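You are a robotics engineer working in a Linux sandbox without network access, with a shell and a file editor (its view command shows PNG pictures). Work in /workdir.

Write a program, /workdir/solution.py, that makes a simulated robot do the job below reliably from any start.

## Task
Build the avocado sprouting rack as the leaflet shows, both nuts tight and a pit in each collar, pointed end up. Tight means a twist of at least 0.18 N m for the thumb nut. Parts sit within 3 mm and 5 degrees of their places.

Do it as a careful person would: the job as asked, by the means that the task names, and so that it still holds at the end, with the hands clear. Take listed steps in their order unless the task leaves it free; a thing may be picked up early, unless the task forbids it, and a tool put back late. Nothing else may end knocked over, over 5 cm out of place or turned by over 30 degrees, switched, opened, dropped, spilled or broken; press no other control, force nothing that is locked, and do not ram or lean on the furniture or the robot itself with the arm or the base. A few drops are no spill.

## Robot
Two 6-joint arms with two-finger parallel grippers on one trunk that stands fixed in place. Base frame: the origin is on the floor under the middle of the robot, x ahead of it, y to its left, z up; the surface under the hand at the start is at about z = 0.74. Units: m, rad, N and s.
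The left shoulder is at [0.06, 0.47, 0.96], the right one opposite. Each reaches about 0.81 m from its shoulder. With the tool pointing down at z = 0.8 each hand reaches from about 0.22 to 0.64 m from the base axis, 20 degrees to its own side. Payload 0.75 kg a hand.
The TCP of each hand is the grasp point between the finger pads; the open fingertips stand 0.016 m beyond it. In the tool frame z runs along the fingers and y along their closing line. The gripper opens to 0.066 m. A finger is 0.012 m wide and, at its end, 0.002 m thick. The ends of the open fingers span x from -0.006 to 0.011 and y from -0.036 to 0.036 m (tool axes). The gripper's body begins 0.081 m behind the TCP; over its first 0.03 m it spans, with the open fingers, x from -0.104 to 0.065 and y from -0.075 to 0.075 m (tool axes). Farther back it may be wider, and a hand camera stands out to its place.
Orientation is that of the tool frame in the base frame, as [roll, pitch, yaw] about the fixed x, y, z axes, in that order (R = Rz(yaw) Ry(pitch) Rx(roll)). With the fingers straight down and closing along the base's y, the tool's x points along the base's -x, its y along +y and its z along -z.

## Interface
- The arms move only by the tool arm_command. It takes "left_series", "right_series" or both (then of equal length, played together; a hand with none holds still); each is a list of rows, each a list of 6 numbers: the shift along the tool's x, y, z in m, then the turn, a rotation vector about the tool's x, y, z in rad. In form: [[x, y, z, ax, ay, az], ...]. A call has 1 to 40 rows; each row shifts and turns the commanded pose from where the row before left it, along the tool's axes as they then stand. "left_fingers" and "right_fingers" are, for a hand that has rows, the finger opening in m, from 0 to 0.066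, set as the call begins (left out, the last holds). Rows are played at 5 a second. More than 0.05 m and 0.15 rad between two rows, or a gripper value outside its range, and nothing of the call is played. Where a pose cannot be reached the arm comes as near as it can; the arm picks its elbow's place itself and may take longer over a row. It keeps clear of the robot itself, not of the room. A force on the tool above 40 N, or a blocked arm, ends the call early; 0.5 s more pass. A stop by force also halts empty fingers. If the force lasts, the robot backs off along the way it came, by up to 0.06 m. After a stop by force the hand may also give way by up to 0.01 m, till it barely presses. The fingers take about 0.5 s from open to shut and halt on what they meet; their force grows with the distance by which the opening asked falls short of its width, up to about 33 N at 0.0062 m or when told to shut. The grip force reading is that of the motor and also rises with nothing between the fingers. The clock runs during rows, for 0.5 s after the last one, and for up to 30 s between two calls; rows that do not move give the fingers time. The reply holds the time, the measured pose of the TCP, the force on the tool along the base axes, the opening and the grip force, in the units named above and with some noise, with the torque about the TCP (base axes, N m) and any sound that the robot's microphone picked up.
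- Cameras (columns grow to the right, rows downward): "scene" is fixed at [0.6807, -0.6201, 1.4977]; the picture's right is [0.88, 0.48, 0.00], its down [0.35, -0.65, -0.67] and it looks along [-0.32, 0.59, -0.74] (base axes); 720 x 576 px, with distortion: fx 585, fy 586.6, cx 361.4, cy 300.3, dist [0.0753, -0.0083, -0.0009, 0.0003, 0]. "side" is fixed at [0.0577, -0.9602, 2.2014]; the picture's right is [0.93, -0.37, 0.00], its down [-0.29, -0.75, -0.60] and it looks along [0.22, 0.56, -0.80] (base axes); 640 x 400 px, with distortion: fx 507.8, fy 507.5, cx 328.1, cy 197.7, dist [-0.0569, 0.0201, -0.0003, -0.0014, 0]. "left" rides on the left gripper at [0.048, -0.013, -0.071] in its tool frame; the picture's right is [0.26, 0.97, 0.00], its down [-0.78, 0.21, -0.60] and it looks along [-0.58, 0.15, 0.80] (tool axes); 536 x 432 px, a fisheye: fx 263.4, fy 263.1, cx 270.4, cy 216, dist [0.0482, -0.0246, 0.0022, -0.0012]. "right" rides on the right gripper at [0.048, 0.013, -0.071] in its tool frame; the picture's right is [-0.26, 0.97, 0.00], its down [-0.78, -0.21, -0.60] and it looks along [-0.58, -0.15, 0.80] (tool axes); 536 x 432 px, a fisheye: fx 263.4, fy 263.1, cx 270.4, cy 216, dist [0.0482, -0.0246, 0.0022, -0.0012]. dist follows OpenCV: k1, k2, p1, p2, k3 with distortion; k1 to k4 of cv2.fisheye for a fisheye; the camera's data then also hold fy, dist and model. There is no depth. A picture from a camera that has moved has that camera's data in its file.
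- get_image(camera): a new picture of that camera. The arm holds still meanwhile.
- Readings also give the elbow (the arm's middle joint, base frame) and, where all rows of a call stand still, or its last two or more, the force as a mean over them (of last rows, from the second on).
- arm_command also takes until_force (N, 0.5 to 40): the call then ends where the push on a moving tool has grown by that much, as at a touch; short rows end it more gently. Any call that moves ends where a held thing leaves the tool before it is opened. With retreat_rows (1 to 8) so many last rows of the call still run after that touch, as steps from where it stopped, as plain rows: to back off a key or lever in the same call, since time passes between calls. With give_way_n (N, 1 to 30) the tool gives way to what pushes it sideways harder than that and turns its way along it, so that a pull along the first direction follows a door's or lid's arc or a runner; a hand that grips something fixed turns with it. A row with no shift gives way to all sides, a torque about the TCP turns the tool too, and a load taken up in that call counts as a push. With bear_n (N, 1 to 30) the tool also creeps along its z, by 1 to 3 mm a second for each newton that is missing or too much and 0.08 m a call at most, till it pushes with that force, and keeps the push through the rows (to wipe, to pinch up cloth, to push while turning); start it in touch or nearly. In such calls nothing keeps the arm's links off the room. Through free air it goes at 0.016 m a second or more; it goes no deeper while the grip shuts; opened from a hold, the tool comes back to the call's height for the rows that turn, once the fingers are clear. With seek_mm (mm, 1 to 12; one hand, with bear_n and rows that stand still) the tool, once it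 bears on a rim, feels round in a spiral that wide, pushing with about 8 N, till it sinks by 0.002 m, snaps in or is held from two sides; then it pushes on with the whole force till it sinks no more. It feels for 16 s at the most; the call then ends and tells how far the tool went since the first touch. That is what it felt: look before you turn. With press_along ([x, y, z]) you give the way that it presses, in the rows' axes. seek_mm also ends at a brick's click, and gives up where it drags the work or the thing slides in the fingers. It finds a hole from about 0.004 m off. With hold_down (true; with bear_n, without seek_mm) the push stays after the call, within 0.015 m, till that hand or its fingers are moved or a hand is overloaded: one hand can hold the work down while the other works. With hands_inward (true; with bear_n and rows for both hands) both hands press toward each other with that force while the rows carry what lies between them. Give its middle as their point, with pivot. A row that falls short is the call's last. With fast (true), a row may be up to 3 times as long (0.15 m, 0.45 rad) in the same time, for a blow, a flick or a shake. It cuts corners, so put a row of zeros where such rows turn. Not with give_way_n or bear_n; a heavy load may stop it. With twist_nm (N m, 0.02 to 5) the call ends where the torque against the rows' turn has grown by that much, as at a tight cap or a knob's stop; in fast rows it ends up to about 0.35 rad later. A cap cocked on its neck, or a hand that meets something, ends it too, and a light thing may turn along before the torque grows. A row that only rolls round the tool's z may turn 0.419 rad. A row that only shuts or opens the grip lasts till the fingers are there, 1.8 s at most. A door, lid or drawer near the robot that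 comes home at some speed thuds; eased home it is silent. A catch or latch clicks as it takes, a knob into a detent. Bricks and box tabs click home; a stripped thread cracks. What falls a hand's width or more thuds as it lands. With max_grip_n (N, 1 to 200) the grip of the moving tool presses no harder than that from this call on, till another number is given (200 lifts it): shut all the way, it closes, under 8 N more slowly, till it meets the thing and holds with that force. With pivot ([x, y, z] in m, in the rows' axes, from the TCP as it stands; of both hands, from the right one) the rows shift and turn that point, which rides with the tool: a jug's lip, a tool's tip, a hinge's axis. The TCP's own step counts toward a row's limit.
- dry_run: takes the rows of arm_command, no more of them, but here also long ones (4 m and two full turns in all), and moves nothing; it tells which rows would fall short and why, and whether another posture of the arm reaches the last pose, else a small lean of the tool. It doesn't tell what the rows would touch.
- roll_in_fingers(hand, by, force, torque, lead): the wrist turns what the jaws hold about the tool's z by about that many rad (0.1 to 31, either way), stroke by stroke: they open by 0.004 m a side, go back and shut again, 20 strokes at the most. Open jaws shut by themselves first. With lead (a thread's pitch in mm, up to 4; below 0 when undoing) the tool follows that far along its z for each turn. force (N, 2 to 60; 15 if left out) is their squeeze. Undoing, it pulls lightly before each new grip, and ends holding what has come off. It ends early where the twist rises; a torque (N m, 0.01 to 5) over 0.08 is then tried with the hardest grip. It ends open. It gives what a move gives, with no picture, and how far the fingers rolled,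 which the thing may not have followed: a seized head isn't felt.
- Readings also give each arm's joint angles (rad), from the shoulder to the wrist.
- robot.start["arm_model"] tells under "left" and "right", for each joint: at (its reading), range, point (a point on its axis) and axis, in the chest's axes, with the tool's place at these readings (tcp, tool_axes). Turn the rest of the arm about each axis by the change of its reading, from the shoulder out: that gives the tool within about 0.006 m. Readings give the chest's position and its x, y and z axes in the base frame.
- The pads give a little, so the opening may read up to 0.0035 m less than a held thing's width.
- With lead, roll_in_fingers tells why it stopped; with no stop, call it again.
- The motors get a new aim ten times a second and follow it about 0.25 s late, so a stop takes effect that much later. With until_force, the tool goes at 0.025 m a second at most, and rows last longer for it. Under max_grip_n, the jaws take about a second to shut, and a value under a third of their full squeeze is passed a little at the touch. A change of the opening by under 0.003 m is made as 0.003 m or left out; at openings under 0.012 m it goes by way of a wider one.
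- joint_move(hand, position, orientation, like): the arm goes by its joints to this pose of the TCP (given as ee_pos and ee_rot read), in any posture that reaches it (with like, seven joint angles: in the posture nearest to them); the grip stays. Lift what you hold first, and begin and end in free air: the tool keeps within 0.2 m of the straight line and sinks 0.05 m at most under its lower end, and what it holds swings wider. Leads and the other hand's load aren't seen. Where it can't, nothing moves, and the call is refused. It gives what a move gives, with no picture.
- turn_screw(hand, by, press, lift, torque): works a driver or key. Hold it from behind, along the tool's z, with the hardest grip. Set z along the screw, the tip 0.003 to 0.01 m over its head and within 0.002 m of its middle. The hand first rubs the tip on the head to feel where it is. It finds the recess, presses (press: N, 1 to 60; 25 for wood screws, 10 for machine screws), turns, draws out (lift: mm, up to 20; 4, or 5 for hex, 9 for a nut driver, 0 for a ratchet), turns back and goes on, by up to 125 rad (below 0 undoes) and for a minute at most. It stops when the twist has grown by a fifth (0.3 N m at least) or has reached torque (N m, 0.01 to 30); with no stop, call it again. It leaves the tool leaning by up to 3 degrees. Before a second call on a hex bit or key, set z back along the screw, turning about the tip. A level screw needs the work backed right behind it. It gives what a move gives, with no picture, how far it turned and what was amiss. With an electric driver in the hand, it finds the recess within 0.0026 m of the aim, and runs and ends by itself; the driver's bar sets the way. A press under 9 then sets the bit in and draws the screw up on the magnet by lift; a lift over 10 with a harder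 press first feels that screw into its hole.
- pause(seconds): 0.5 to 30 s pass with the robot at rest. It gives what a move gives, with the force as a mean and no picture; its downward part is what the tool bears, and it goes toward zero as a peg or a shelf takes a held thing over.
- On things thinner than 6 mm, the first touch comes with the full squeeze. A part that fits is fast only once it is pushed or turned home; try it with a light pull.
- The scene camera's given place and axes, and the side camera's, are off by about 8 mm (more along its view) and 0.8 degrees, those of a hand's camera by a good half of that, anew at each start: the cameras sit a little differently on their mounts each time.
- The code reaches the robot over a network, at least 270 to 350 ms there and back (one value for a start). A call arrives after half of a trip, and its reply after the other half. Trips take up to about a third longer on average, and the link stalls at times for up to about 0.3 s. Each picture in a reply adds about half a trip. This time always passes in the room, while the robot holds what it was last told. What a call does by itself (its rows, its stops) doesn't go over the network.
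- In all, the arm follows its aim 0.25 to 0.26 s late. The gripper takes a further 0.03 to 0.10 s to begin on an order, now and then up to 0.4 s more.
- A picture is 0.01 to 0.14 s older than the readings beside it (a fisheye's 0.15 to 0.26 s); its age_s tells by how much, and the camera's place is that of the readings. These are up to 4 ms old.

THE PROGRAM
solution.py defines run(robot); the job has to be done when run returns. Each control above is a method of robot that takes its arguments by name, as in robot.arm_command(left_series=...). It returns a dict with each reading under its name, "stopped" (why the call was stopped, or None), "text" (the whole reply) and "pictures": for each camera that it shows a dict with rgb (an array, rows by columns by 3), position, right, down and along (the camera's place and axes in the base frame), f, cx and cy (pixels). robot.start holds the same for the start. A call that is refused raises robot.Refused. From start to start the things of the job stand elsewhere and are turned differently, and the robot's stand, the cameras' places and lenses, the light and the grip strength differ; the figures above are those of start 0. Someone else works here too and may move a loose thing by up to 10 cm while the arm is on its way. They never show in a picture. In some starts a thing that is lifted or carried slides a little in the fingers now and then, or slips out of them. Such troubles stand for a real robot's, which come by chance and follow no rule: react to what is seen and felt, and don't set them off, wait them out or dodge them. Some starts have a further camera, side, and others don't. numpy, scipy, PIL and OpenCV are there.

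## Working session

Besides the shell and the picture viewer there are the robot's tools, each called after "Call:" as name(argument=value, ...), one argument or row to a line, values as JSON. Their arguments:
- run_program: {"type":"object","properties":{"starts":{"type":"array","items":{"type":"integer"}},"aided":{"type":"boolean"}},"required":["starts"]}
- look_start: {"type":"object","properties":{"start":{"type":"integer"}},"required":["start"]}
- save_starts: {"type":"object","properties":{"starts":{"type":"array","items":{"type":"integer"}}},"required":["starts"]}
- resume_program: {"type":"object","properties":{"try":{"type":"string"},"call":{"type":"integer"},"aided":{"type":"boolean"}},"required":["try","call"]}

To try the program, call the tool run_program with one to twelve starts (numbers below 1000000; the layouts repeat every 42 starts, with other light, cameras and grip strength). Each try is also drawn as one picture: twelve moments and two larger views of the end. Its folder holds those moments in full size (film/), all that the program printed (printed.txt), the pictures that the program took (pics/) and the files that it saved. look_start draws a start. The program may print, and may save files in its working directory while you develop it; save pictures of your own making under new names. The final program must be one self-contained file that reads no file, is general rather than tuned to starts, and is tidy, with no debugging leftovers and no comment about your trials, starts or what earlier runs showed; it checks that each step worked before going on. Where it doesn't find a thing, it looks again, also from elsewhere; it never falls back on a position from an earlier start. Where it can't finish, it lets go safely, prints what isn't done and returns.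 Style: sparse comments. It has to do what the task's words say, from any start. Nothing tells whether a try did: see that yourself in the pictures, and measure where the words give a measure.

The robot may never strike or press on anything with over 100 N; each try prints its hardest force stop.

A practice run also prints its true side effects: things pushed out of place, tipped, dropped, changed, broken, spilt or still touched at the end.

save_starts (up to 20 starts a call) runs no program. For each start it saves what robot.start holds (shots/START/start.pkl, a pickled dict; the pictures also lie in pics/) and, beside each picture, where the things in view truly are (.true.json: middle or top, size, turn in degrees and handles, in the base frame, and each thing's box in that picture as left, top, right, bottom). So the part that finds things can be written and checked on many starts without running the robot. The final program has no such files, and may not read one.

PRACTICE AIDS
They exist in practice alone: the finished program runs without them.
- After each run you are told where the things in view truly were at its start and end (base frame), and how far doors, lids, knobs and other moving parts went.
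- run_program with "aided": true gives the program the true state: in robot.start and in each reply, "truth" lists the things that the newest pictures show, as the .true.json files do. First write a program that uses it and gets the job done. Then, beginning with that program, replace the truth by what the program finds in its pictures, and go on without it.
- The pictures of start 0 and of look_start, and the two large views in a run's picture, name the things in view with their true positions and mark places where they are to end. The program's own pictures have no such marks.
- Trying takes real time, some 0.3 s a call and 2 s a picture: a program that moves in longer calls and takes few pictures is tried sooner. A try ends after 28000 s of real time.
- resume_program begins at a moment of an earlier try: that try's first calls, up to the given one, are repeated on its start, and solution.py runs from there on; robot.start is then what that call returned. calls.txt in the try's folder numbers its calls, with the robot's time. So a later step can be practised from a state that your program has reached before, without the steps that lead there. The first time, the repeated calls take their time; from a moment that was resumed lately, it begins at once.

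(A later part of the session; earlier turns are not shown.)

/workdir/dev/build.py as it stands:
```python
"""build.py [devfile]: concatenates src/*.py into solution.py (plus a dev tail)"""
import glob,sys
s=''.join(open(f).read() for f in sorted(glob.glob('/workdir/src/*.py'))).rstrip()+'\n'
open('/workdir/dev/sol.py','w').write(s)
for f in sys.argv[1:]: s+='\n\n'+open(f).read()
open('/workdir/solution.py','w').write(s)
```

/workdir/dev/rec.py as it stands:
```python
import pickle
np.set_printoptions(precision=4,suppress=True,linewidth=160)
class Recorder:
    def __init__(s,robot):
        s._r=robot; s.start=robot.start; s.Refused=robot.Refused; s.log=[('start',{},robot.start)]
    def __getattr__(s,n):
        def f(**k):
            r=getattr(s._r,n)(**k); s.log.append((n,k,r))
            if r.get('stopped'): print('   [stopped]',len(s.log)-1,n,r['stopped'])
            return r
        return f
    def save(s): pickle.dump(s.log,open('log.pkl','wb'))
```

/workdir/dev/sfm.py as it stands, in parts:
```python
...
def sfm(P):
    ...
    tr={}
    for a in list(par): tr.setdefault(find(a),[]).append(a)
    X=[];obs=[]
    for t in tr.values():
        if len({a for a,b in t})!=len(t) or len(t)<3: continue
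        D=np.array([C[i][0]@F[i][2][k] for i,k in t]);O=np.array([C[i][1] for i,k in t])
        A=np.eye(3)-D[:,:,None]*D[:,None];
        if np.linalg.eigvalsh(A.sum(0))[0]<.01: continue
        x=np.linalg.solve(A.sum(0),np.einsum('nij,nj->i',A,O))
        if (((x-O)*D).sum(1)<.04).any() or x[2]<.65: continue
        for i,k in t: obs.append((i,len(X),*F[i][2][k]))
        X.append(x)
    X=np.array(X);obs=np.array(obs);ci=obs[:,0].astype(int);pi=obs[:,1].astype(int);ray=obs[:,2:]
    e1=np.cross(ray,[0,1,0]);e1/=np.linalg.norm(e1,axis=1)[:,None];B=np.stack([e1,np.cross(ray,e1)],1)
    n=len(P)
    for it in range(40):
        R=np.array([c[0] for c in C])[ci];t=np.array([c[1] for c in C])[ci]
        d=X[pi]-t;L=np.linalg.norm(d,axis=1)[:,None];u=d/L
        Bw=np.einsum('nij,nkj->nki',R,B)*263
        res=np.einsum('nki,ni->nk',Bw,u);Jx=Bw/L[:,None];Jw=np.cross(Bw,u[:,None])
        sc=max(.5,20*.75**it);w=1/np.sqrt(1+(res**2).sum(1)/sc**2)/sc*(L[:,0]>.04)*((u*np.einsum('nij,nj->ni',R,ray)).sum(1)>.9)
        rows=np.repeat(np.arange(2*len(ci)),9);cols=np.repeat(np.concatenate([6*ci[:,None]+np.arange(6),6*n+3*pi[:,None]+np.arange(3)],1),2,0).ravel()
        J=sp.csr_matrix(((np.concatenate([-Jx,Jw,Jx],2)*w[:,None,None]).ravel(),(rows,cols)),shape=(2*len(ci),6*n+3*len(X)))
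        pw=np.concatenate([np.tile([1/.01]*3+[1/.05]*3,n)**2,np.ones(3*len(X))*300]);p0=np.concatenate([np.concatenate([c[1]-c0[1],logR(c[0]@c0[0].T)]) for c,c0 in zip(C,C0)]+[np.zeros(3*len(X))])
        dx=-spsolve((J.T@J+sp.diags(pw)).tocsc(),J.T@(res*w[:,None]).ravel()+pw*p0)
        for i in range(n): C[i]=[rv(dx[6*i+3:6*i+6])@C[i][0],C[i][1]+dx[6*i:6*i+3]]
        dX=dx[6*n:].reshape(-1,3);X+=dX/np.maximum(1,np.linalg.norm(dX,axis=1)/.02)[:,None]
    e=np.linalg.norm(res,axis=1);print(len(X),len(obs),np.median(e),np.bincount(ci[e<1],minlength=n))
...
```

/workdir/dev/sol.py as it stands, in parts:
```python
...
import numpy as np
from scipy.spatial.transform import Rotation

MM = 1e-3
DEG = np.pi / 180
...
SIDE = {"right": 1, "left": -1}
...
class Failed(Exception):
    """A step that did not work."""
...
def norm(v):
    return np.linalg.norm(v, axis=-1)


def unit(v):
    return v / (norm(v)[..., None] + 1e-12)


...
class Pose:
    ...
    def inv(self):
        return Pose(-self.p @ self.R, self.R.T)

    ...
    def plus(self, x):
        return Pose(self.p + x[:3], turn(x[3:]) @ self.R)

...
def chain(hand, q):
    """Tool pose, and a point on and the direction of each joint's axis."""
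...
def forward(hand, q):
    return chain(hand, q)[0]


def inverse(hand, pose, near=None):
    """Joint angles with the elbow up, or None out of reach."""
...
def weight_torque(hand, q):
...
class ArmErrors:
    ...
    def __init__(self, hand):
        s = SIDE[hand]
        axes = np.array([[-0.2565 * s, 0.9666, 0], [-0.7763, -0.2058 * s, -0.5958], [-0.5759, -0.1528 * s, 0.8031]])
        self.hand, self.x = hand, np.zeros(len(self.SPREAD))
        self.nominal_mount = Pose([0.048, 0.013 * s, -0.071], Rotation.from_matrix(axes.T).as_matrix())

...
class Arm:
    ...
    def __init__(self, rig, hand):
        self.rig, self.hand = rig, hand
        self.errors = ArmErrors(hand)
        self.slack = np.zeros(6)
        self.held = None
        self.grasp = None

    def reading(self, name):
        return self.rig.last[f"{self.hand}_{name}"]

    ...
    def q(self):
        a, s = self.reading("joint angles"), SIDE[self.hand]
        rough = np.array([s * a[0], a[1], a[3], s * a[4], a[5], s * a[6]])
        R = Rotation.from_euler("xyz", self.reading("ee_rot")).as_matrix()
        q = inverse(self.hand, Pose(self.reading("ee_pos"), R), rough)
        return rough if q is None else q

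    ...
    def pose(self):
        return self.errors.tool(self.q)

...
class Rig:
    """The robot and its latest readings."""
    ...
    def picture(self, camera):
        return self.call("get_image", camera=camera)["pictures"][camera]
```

```bash
cd /workdir
cat > src/b_errors.py <<'E'
class ArmErrors:
    """Joint offsets, bending under weight and the camera's seat: what separates reading and truth."""

    SPREAD = np.r_[[0.015, 0.015, 0.015, 0.03, 0.03, 0.03], [1e-4, 0.001, 0.002, 0.01, 0.01, 1e-4],
                   [0.004] * 3, [0.007] * 3]

    def __init__(self, hand, start):
        self.hand, self.x = hand, np.zeros(len(self.SPREAD))
        self.nominal_mount = tool_reading(start, hand).inv @ camera_reading(start["pictures"][hand])

    def bend(self, q):
        return self.x[:6] + self.x[6:12] * weight_torque(self.hand, q)

    def tool(self, q):
        return forward(self.hand, q + self.bend(q))

    def joints(self, pose, near):
        q = inverse(self.hand, pose, near)
        return None if q is None else q - self.bend(q)

    @property
    def mount(self):
        return self.nominal_mount.plus(self.x[12:18])

    def camera(self, q):
        return self.tool(q) @ self.mount

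    def camera_slopes(self, q):
        tool, points, axes = chain(self.hand, q + self.bend(q))
        joints = np.vstack([np.cross(axes, tool @ self.mount.p - points).T, axes.T])
        return np.hstack([joints, joints * weight_torque(self.hand, q), np.kron(np.eye(2), tool.R)])


def tool_reading(reply, hand):
    return Pose(reply[f"{hand}_ee_pos"], Rotation.from_euler("xyz", reply[f"{hand}_ee_rot"]).as_matrix())


def camera_reading(picture):
    axes = np.array([picture["right"], picture["down"], picture["along"]]).T
    return Pose(picture["position"], Rotation.from_matrix(axes).as_matrix())


E
cat > src/d_view.py <<'E'
# ---------------------------------------------------------------- pictures

class View:
    """A picture with its lens and the pose of its camera."""

    def __init__(self, picture, arm=None):
        self.rgb = np.ascontiguousarray(picture["rgb"])
        self.focal = np.array([picture["f"], picture.get("fy", picture["f"])])
        self.middle = np.array([picture["cx"], picture["cy"]])
        self.dist = np.r_[picture.get("dist", []), np.zeros(5)][:5]
        self.fisheye = picture.get("model") == "fisheye"
        self.pose = camera_reading(picture)
        self.hand = None
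        if arm is not None:
            self.hand, self.width = arm.hand, arm.width
            q = inverse(arm.hand, self.pose @ arm.errors.nominal_mount.inv, arm.q)
            self.q = arm.q if q is None else q
            self.pose = arm.errors.camera(self.q)

    def stretch(self, angle):
        k, a2 = self.dist, angle * angle
        return 1 + a2 * (k[0] + a2 * (k[1] + a2 * (k[2] + a2 * k[3])))

    def pixels(self, local):
        xy, z = local[..., :2], local[..., 2]
        if self.fisheye:
            r = norm(xy) + 1e-12
            angle = np.arctan2(r, z)
            xy = xy * (angle * self.stretch(np.minimum(angle, 1.4)) / r)[..., None]
        else:
            xy = xy / np.maximum(z, 1e-3)[..., None]
            r2 = np.minimum((xy * xy).sum(-1), 1.0)
            xy = xy * (1 + r2 * (self.dist[0] + r2 * self.dist[1]))[..., None]
        return self.middle + self.focal * xy

    def project(self, points):
        return self.pixels((points - self.pose.p) @ self.pose.R)

    def rays(self, pixels):
        xy = (pixels - self.middle) / self.focal
        r = angle = norm(xy) + 1e-12
        for _ in range(6):
            angle = r / self.stretch(angle)
        return np.concatenate([xy * (np.sin(angle) / r)[..., None], np.cos(angle)[..., None]], -1)


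E
cat > src/e_slam.py <<'E'
# ---------------------------------------------------------------- self-calibration

POSE_NOISE = np.array([0.3 * MM] * 3 + [0.08 * DEG] * 3)


def features(view):
    grey = (255 * (cv2.cvtColor(view.rgb, cv2.COLOR_RGB2GRAY) / 255) ** 0.7).astype(np.uint8)
    sift = cv2.SIFT_create(900, contrastThreshold=0.012, edgeThreshold=8, enable_precise_upscale=True)
    points, looks = sift.detectAndCompute(grey, cv2.erode(view.free, np.ones((7, 7), np.uint8)))
    if not points:
        return np.zeros((0, 3)), np.zeros((0, 128), np.float32)
    return view.rays(np.array([p.pt for p in points])), np.sqrt(looks / (looks.sum(1, keepdims=True) + 1e-6))


def matches(a, b):
    if min(len(a), len(b)) < 10:
        return np.zeros((2, 0), int)
    distance = np.sqrt(np.maximum(2 - 2 * a @ b.T, 0))
    best, two = distance.argmin(1), np.partition(distance, 1, axis=1)
    good = np.flatnonzero((two[:, 0] < 0.8 * two[:, 1]) & (distance.argmin(0)[best] == np.arange(len(a))))
    return np.array([good, best[good]])


def sight_errors(R, p, rays, points):
    """Angles between rays and the points they should meet, with slopes by camera pose and by point."""
    side = unit(np.cross(rays, [0.0, 1.0, 0.0]))
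    across = np.einsum("nij,nkj->nki", R, np.stack([side, np.cross(rays, side)], 1))
    offset = points - p
    by_point = across / norm(offset)[:, None, None]
    by_pose = np.concatenate([-by_point, np.cross(across, unit(offset)[:, None])], 2)
    return np.einsum("nki,ni->nk", by_point, offset), by_pose, by_point


class Calibration:
    """Finds both arms' errors, and landmarks in the room, from pictures taken all over the table."""

    def __init__(self, views, errors):
        self.views, self.errors = views, errors
        self.noise = np.zeros((len(views), 6))
        self.rays, self.looks = zip(*map(features, views))
        self.follow(self.align_pairs())
        self.adjust()

    def cameras(self):
        for view, noise in zip(self.views, self.noise):
            view.pose = self.errors[view.hand].camera(view.q).plus(noise)
        return np.array([v.pose.R for v in self.views]), np.array([v.pose.p for v in self.views])

    def update(self, normal, gradient):
        """One Gauss-Newton step from normal equations in the camera poses; returns their change."""
        n, k = len(self.views), len(ArmErrors.SPREAD)
        slopes = np.hstack([np.zeros((6 * n, 2 * k)), np.eye(6 * n)])
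        for i, view in enumerate(self.views):
            first = k * list(SIDE).index(view.hand)
            slopes[6 * i:6 * i + 6, first:first + k] = self.errors[view.hand].camera_slopes(view.q)
        spread = np.concatenate([self.errors[h].spread for h in SIDE] + [np.tile(POSE_NOISE, n)])
        now = np.concatenate([self.errors[h].x - self.errors[h].expected for h in SIDE] + [self.noise.ravel()])
        slopes *= spread
        step = -np.linalg.solve(slopes.T @ normal @ slopes + np.eye(len(now)), slopes.T @ gradient + now / spread)
        for i, hand in enumerate(SIDE):
            self.errors[hand].x += (step * spread)[i * k:i * k + k]
        self.noise += (step * spread)[2 * k:].reshape(n, 6)
        return (slopes @ step).reshape(n, 6)

    def align_pairs(self):
        """Makes matched rays meet; returns the matches that do."""
        n = len(self.views)
        pairs = [(i, j, matches(self.looks[i], self.looks[j])) for i in range(n) for j in range(i)
                 if 0.02 < norm(self.views[i].pose.p - self.views[j].pose.p) < 0.4]
        pairs = [pair for pair in pairs if pair[2].shape[1] >= 12]
        for scale in np.geomspace(0.05, 0.002, 9):
            R, p = self.cameras()
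            normal, gradient, good = np.zeros((6 * n, 6 * n)), np.zeros(6 * n), []
            for i, j, (a, b) in pairs:
                u, v = self.rays[i][a] @ R[i].T, self.rays[j][b] @ R[j].T
                length, line = norm(p[j] - p[i]), unit(p[j] - p[i])
                error = np.cross(u, v) @ line
                shift = (np.cross(u, v) - error[:, None] * line) / length
                J = np.hstack([-shift, np.cross(u, np.cross(v, line)), shift, np.cross(v, np.cross(line, u))])
                weight = 0.3 / (scale ** 2 + error ** 2)
                at = np.r_[6 * i:6 * i + 6, 6 * j:6 * j + 6]
                normal[np.ix_(at, at)] += J.T * weight @ J
                gradient[at] += J.T @ (weight * error)
                good += [((i, x), (j, y)) for x, y in zip(a[abs(error) < scale * 1.5], b[abs(error) < scale * 1.5])]
            self.update(normal, gradient)
        return good

    def follow(self, good):
        """Joins matches into landmarks that at least three pictures show."""
        groups = {}
        for a, b in good:
            first, second = groups.setdefault(a, {a}), groups.setdefault(b, {b})
            if first is not second and not {i for i, _ in first} & {i for i, _ in second}:
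                first |= second
                groups.update(dict.fromkeys(second, first))
        R, p = self.cameras()
        points, seen = [], []
        for group in {id(g): g for g in groups.values() if len(g) >= 3}.values():
            views = [i for i, _ in group]
            rays = np.array([R[i] @ self.rays[i][k] for i, k in group])
            across = np.eye(3) - rays[:, :, None] * rays[:, None]
            if np.linalg.eigvalsh(across.sum(0))[0] > 0.02:
                point = np.linalg.solve(across.sum(0), np.einsum("nij,nj->i", across, p[views]))
                if norm(unit(point - p[views]) - rays).max() < 0.02:
                    seen += [(i, k, len(points)) for i, k in group]
                    points.append(point)
        if len(points) < 60:
            raise Failed("the hand cameras show too little to calibrate the arms")
        self.points, self.seen = np.array(points), np.array(seen)

    def adjust(self):
        view, _, point = self.seen.T
        rays = np.array([self.rays[i][k] for i, k, _ in self.seen])
        n, m = len(self.views), len(self.points)
        for _ in range(6):
            R, p = self.cameras()
            error, by_pose, by_point = sight_errors(R[view], p[view], rays, self.points[point])
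            weight = 1 / (0.0015 ** 2 + (error ** 2).sum(1))
            J = np.concatenate([by_pose, by_point, error[..., None]], 2)
            blocks = np.einsum("n,nki,nkj->nij", weight, J, J)
            own, shared, mixed = np.zeros((n, 10, 10)), np.zeros((m, 10, 10)), np.zeros((m, n, 6, 3))
            np.add.at(own, view, blocks)
            np.add.at(shared, point, blocks)
            mixed[point, view] = blocks[:, :6, 6:9]
            mixed = mixed.reshape(m, 6 * n, 3)
            loose = np.linalg.inv(shared[:, 6:9, 6:9] + np.eye(3))
            carried = mixed @ loose
            normal = block_diag(*own[:, :6, :6]) - np.tensordot(carried, mixed, ([0, 2], [0, 2]))
            gradient = own[:, :6, 9].ravel() - np.einsum("mik,mk->i", carried, shared[:, 6:9, 9])
            change = self.update(normal, gradient).ravel()
            self.points -= np.einsum("mij,mj->mi", loose, shared[:, 6:9, 9] + change @ mixed)
        self.cameras()
        self.error, self.loose = norm(error), loose


E
python3 - <<'E'
s=open('/workdir/src/a_geom.py').read()
s=s.replace("from scipy.spatial.transform","from scipy.linalg import block_diag\nfrom scipy.spatial.transform")
open('/workdir/src/a_geom.py','w').write(s)
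s=open('/workdir/src/b_errors.py').read()
s=s.replace("        self.nominal_mount =","        self.expected, self.spread = self.x.copy(), self.SPREAD.copy()\n        self.nominal_mount =")
open('/workdir/src/b_errors.py','w').write(s)
s=open('/workdir/src/c_arm.py').read()
s=s.replace("ArmErrors(hand)","ArmErrors(hand, rig.last)")
s=s.replace("""        R = Rotation.from_euler("xyz", self.reading("ee_rot")).as_matrix()
        q = inverse(self.hand, Pose(self.reading("ee_pos"), R), rough)""","""        q = inverse(self.hand, tool_reading(self.rig.last, self.hand), rough)""")
open('/workdir/src/c_arm.py','w').write(s)
E
python3 dev/build.py; cd dev; cat > offl.py <<'E'
from sol import *
import pickle,time,sys
from util import mont,dots
np.set_printoptions(precision=2,suppress=True,linewidth=180)
def load(run):
    log=pickle.load(open(f'/workdir/runs/{run}/log.pkl','rb'))
    class R_: start=log[0][2]
    rig=Rig(R_);V=[]
    for n,k,r in log:
        if 'left_ee_pos' in r: rig.last=r
        if n=='get_image' and k['camera'] in SIDE: V.append(View(r['pictures'][k['camera']],rig.arms[k['camera']]))
    return rig,V,log[0][2].get('truth')
E
cat > x.py <<'E'
from offl import *
for run in ('005_start1','005_start5','005_start8','005_start15','004_start0'):
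    rig,A,T=load(run);V=[v for v in A if v.width>.064]
    for h in SIDE:
        m=(np.percentile([v.rgb.max(2) for v in V if v.hand==h],85,axis=0)>60).astype(np.uint8)
        for v in V:
            if v.hand==h: v.free=cv2.erode(m,np.ones((7,7)))
    t=time.time();E={h:a.errors for h,a in rig.arms.items()};c=Calibration(V,E)
    z=c.points[:,2];tb=(abs(z-.74)<.003)
    print(run,'%.1fs'%(time.time()-t),len(c.points),len(c.seen),'px',np.median(c.error)*263,'noise',c.noise.std(0)*1e3,'table',tb.sum(),np.median(z[tb]))
    for h in SIDE: print('  ',h,E[h].x[:6]*1e3,E[h].x[6:12]*1e3,E[h].x[12:15]*1e3,E[h].x[15:]*1e3,E[h].nominal_mount.p*1e3)
    for v in A:
        if v.width<.064: v.pose=E[v.hand].camera(v.q)
    pickle.dump((A,E,T,c.points),open(f'../runs/{run}/cal.pkl','wb'))
E
python3 x.py
```

```text
005_start1 4.9s 711 3638 px 0.16658317439728676 noise [0.12 0.1  0.1  0.99 0.78 0.51] table 33 0.7402250315204988
   right [  30.67    4.86    3.96 -101.66    8.06    8.84] [ 0.   -0.29 -1.06  3.13  2.41  0.  ] [0.65 1.16 1.64] [ 2.71 -0.92  0.34] [ 47.79  13.57 -70.82]
   left [-13.74   1.12   0.99  31.08  -4.79 -15.81] [ 0.    0.35 -0.79 -2.32 -1.84  0.  ] [-6.48 -0.63  2.53] [-3.18 -0.92 -0.5 ] [ 47.71 -13.72 -70.59]
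005_start5 5.1s 776 4025 px 0.17366117825941316 noise [0.09 0.07 0.06 0.34 0.4  0.46] table 26 0.7406035532605368
   right [ -3.25   8.61  -9.74  24.58 -17.44  58.52] [ 0.   -0.21  0.09 -2.27 -1.71 -0.  ] [-0.68 -1.17 -8.18] [1.44 0.81 3.33] [ 49.23  13.46 -70.38]
   left [ 2.86 -0.93  4.05 11.33  3.79 -2.02] [ 0.    0.07  0.25 -1.17 -1.   -0.  ] [-3.93  0.45  2.21] [ 2.28 -2.65 -0.02] [ 47.11 -12.53 -70.59]
005_start8 4.8s 595 2743 px 0.17313857798703478 noise [0.1  0.09 0.09 1.   0.62 0.6 ] table 23 0.7396869629729274
   right [ 0.32 -3.73  1.01 17.46  3.03 -1.68] [ 0.   -0.05  0.92 -0.93 -2.19 -0.  ] [ 5.71 -2.25 -4.54] [1.08 5.91 0.48] [ 48.    13.6  -70.49]
   left [ 11.37  -5.16   2.44 -14.65  30.39  -0.84] [ 0.    0.51  1.17 -5.55 -5.12 -0.  ] [ 7.37  1.66 -9.69] [ 1.97 -2.44 -0.59] [ 47.71 -13.28 -70.71]
005_start15 3.7s 614 3008 px 0.17010223220852866 noise [0.09 0.08 0.08 0.59 0.58 0.59] table 19 0.7403090280502557
   right [-29.53  -2.27   1.13  37.94  38.75 -14.04] [ 0.    0.05  0.31 -2.52 -2.61  0.  ] [-1.86 -2.55  2.12] [-4.77  2.37 -0.45] [ 49.01  12.32 -70.4 ]
   left [-17.21   1.25  -5.57  -2.18 -28.34 -19.56] [ 0.   -0.24  0.36 -0.41 -0.14  0.  ] [-2.78  0.32 -1.58] [ 0.34 -2.4  -1.01] [ 48.04 -12.1  -70.18]
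004_start0 6.5s 938 5571 px 0.16330491507765899 noise [0.08 0.1  0.09 0.55 0.37 0.51] table 30 0.7408462189933832
   right [ -7.04  -5.47   7.61 -22.41  36.62   4.17] [ 0.    0.11  0.18 -1.94 -2.07 -0.  ] [-0.63  0.25 -2.73] [-3.36 -1.97  0.17] [ 47.01  12.66 -70.65]
   left [ -8.75   4.09 -10.08 -14.75   7.84 -34.73] [ 0.    0.04 -0.45 -1.82 -0.42  0.  ] [-4.28  2.43  4.59] [ 0.14  0.47 -2.08] [ 48.74 -13.28 -70.34]
```

```bash
cd /workdir && ls && wc -l src/*.py dev/*.py
```

```text
dev
pics
runs
shots
solution.py
src
start0
tmp
  153 src/a_geom.py
   43 src/b_errors.py
   97 src/c_arm.py
   46 src/d_view.py
  135 src/e_slam.py
    6 dev/build.py
   51 dev/kinfit.py
   42 dev/lib0.py
   12 dev/offl.py
   15 dev/plot.py
   12 dev/rec.py
   19 dev/servoid.py
   38 dev/servoid2.py
   71 dev/sfm.py
  472 dev/sol.py
   35 dev/t_id.py
   18 dev/t_survey.py
   50 dev/util.py
   14 dev/x.py
 1329 total
```

```bash
cd /workdir && cat src/a_geom.py src/b_errors.py src/c_arm.py
```

```text
"""Builds the avocado sprouting rack: posts, rail, nuts, vases, collars, pits."""
import cv2
import numpy as np
from scipy.linalg import block_diag
from scipy.spatial.transform import Rotation

MM = 1e-3
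DEG = np.pi / 180
TABLE = 0.74
UP = np.array([0.0, 0.0, 1.0])
SIDE = {"right": 1, "left": -1}
OTHER = {"right": "left", "left": "right"}
OPEN = 0.066


class Failed(Exception):
    """A step that did not work."""


# ---------------------------------------------------------------- geometry

def norm(v):
    return np.linalg.norm(v, axis=-1)


def unit(v):
    return v / (norm(v)[..., None] + 1e-12)


def turn(v):
    return cv2.Rodrigues(np.asarray(v, float))[0]


def turn_of(R):
    return Rotation.from_matrix(R).as_rotvec()


def rot_y(a):
    c, s = np.cos(a), np.sin(a)
    return np.array([[c, 0, s], [0, 1, 0], [-s, 0, c]])


def rot_z(a):
    c, s = np.cos(a), np.sin(a)
    return np.array([[c, -s, 0], [s, c, 0], [0, 0, 1]])


def wrap(a, period=2 * np.pi):
    return (a + period / 2) % period - period / 2


class Pose:
    def __init__(self, p=(0, 0, 0), R=np.eye(3)):
        self.p, self.R = np.array(p, float), np.array(R, float)

    def __matmul__(self, other):
        if isinstance(other, Pose):
            return Pose(self.p + self.R @ other.p, self.R @ other.R)
        return np.asarray(other) @ self.R.T + self.p

    @property
    def inv(self):
        return Pose(-self.p @ self.R, self.R.T)

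    @property
    def yaw(self):
        return np.arctan2(self.R[1, 0], self.R[0, 0])

    @property
    def lean(self):
        return np.arccos(np.clip(self.R[2, 2], -1, 1))

    def shifted(self, d):
        return Pose(self.p + d, self.R)

    def plus(self, x):
        return Pose(self.p + x[:3], turn(x[3:]) @ self.R)

    def minus(self, other):
        return np.r_[self.p - other.p, turn_of(self.R @ other.R.T)]


def upright(p, yaw=0.0):
    return Pose(p, rot_z(yaw))


def tool_pose(p, heading, tilt=0.0):
    """Fingers down, leaning by tilt towards the heading in which the hand camera looks."""
    return Pose(p, rot_z(heading) @ rot_y(np.pi - tilt))


# ---------------------------------------------------------------- kinematics

UPPER_ARM = np.array([0.06, 0.0, 0.3])
FOREARM = 0.3
HAND = 0.1997
Q_LOW = np.array([-3.0, -1.7, 0.3, -3.0, -1.75, -2.95])
Q_HIGH = np.array([3.0, 1.17, 3.0, 3.0, 2.1, 2.95])


def shoulder(hand):
    return np.array([0.06, -0.47 * SIDE[hand], 0.96])


def chain(hand, q):
    """Tool pose, and a point on and the direction of each joint's axis."""
    R0 = rot_z(q[0])
    R1 = R0 @ rot_y(q[1])
    R2 = R1 @ rot_y(q[2])
    R3 = R2 @ rot_z(q[3])
    R4 = R3 @ rot_y(q[4])
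    s = shoulder(hand)
    e = s + R1 @ UPPER_ARM
    w = e + R2[:, 2] * FOREARM
    axes = np.array([UP, R1[:, 1], R2[:, 1], R3[:, 2], R4[:, 1], R4[:, 2]])
    return Pose(w + R4[:, 2] * HAND, R4 @ rot_z(q[5])), np.array([s, s, e, w, w, w]), axes


def forward(hand, q):
    return chain(hand, q)[0]


def inverse(hand, pose, near=None):
    """Joint angles with the elbow up, or None out of reach."""
    w = pose.p - pose.R[:, 2] * HAND - shoulder(hand)
    a, d = norm(UPPER_ARM), norm(w)
    cos = (d * d - a * a - FOREARM ** 2) / (2 * a * FOREARM)
    if abs(cos) >= 1:
        return None
    bend, offset = np.arccos(cos), np.arctan2(UPPER_ARM[0], UPPER_ARM[2])
    q0 = np.arctan2(w[1], w[0])
    q1 = np.arctan2(norm(w[:2]), w[2]) - np.arctan2(FOREARM * np.sin(bend), a + FOREARM * cos) - offset
    q2 = bend + offset
    M = (rot_z(q0) @ rot_y(q1 + q2)).T @ pose.R
    q = np.array([q0, q1, q2, np.arctan2(M[1, 2], M[0, 2]), np.arccos(np.clip(M[2, 2], -1, 1)),
                  np.arctan2(M[2, 1], -M[2, 0])])
    if near is not None:
        flipped = q * [1, 1, 1, 1, -1, 1] + [0, 0, 0, np.pi, 0, np.pi]
        q = min((near + wrap(c - near) for c in (q, flipped)), key=lambda c: norm(c - near))
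    return q


def weight_torque(hand, q):
    tool, points, axes = chain(hand, q)
    masses = ((1, 0.8, 0.3 * points[1] + 0.7 * points[2]), (2, 0.75, 0.4 * points[2] + 0.6 * points[3]),
              (5, 0.8, points[3] + tool.R @ [-0.01, 0, 0.085]))
    torque = np.zeros(6)
    for link, mass, centre in masses:
        arm = centre - points
        torque += (np.arange(6) <= link) * 9.81 * mass * (axes[:, 1] * arm[:, 0] - axes[:, 0] * arm[:, 1])
    return torque


class ArmErrors:
    """Joint offsets, bending under weight and the camera's seat: what separates reading and truth."""

    SPREAD = np.r_[[0.015, 0.015, 0.015, 0.03, 0.03, 0.03], [1e-4, 0.001, 0.002, 0.01, 0.01, 1e-4],
                   [0.004] * 3, [0.007] * 3]

    def __init__(self, hand, start):
        self.hand, self.x = hand, np.zeros(len(self.SPREAD))
        self.expected, self.spread = self.x.copy(), self.SPREAD.copy()
        self.nominal_mount = tool_reading(start, hand).inv @ camera_reading(start["pictures"][hand])

    def bend(self, q):
        return self.x[:6] + self.x[6:12] * weight_torque(self.hand, q)

    def tool(self, q):
        return forward(self.hand, q + self.bend(q))

    def joints(self, pose, near):
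        q = inverse(self.hand, pose, near)
        return None if q is None else q - self.bend(q)

    @property
    def mount(self):
        return self.nominal_mount.plus(self.x[12:18])

    def camera(self, q):
        return self.tool(q) @ self.mount

    def camera_slopes(self, q):
        tool, points, axes = chain(self.hand, q + self.bend(q))
        joints = np.vstack([np.cross(axes, tool @ self.mount.p - points).T, axes.T])
        return np.hstack([joints, joints * weight_torque(self.hand, q), np.kron(np.eye(2), tool.R)])


def tool_reading(reply, hand):
    return Pose(reply[f"{hand}_ee_pos"], Rotation.from_euler("xyz", reply[f"{hand}_ee_rot"]).as_matrix())


def camera_reading(picture):
    axes = np.array([picture["right"], picture["down"], picture["along"]]).T
    return Pose(picture["position"], Rotation.from_matrix(axes).as_matrix())


# ---------------------------------------------------------------- motion

FRICTION = np.array([3.5, 10.0, 7.0, 2.0, 3.0, 4.0]) * 1e-3
SAG = np.array([0.0, 2.7, 3.0, 0.0, 10.0, 0.0]) * 1e-3
STILL = [0.0] * 6


class Arm:
    """One arm, commanded in true poses; what the motors read is mapped through the calibration."""

    def __init__(self, rig, hand):
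        self.rig, self.hand = rig, hand
        self.errors = ArmErrors(hand, rig.last)
        self.slack = np.zeros(6)
        self.held = None
        self.grasp = None

    def reading(self, name):
        return self.rig.last[f"{self.hand}_{name}"]

    @property
    def q(self):
        a, s = self.reading("joint angles"), SIDE[self.hand]
        rough = np.array([s * a[0], a[1], a[3], s * a[4], a[5], s * a[6]])
        q = inverse(self.hand, tool_reading(self.rig.last, self.hand), rough)
        return rough if q is None else q

    @property
    def pose(self):
        return self.errors.tool(self.q)

    @property
    def width(self):
        return self.reading("grip_width")

    def aim(self, q, slack):
        return forward(self.hand, q + slack - SAG * weight_torque(self.hand, q))

    def play(self, rows, **options):
        options = {f"{self.hand}_fingers" if k == "fingers" else k: v for k, v in options.items()}
        return self.rig.call("arm_command", **{f"{self.hand}_series": rows}, **options)

    def rows(self, goal, step, rest):
        """Straight line to the goal, leading each joint by its friction."""
        q, start = self.q, self.pose
        change = goal.minus(start)
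        n = int(np.ceil(max(norm(change[:3]) / step, norm(change[3:]) / (3.3 * step), 1e-6)))
        aims, slack = [self.aim(q, self.slack)], self.slack
        for i in range(1, n + 1):
            ahead = self.errors.joints(start.plus(change * i / n), q)
            if ahead is None:
                raise Failed(f"out of the {self.hand} arm's reach")
            slack = np.clip(slack + 12 * (ahead - q), -FRICTION, FRICTION)
            q = ahead
            aims.append(self.aim(q, slack))
        if rest:
            slack = np.zeros(6)
            aims += [aims[-1]] * rest + [self.aim(q, slack)]
        steps = [a.inv @ b for a, b in zip(aims, aims[1:])]
        return [[float(v) for v in np.r_[s.p, turn_of(s.R)]] for s in steps], slack

    def move(self, goal, step=0.03, rest=2, **options):
        rows, self.slack = self.rows(goal, step, rest)
        while len(rows) > 40:
            self.play(rows[:30], **options)
            rows = rows[30:]
        return self.play(rows, **options)

    def settle(self, goal, tolerance=0.5 * MM, step=0.03, tries=5):
        for _ in range(tries):
            self.move(goal, step)
            miss = goal.minus(self.pose)
            if norm(miss[:3]) < tolerance and norm(miss[3:]) < 12 * tolerance:
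                return True
        return False

    def fingers(self, width, **options):
        return self.play([STILL] * 3, fingers=float(width), **options)


class Rig:
    """The robot and its latest readings."""

    def __init__(self, robot):
        self.robot, self.last = robot, robot.start
        self.arms = {hand: Arm(self, hand) for hand in SIDE}

    def call(self, name, **arguments):
        reply = getattr(self.robot, name)(**arguments)
        if "left_ee_pos" in reply:
            self.last = reply
        return reply

    def picture(self, camera):
        return self.call("get_image", camera=camera)["pictures"][camera]
```

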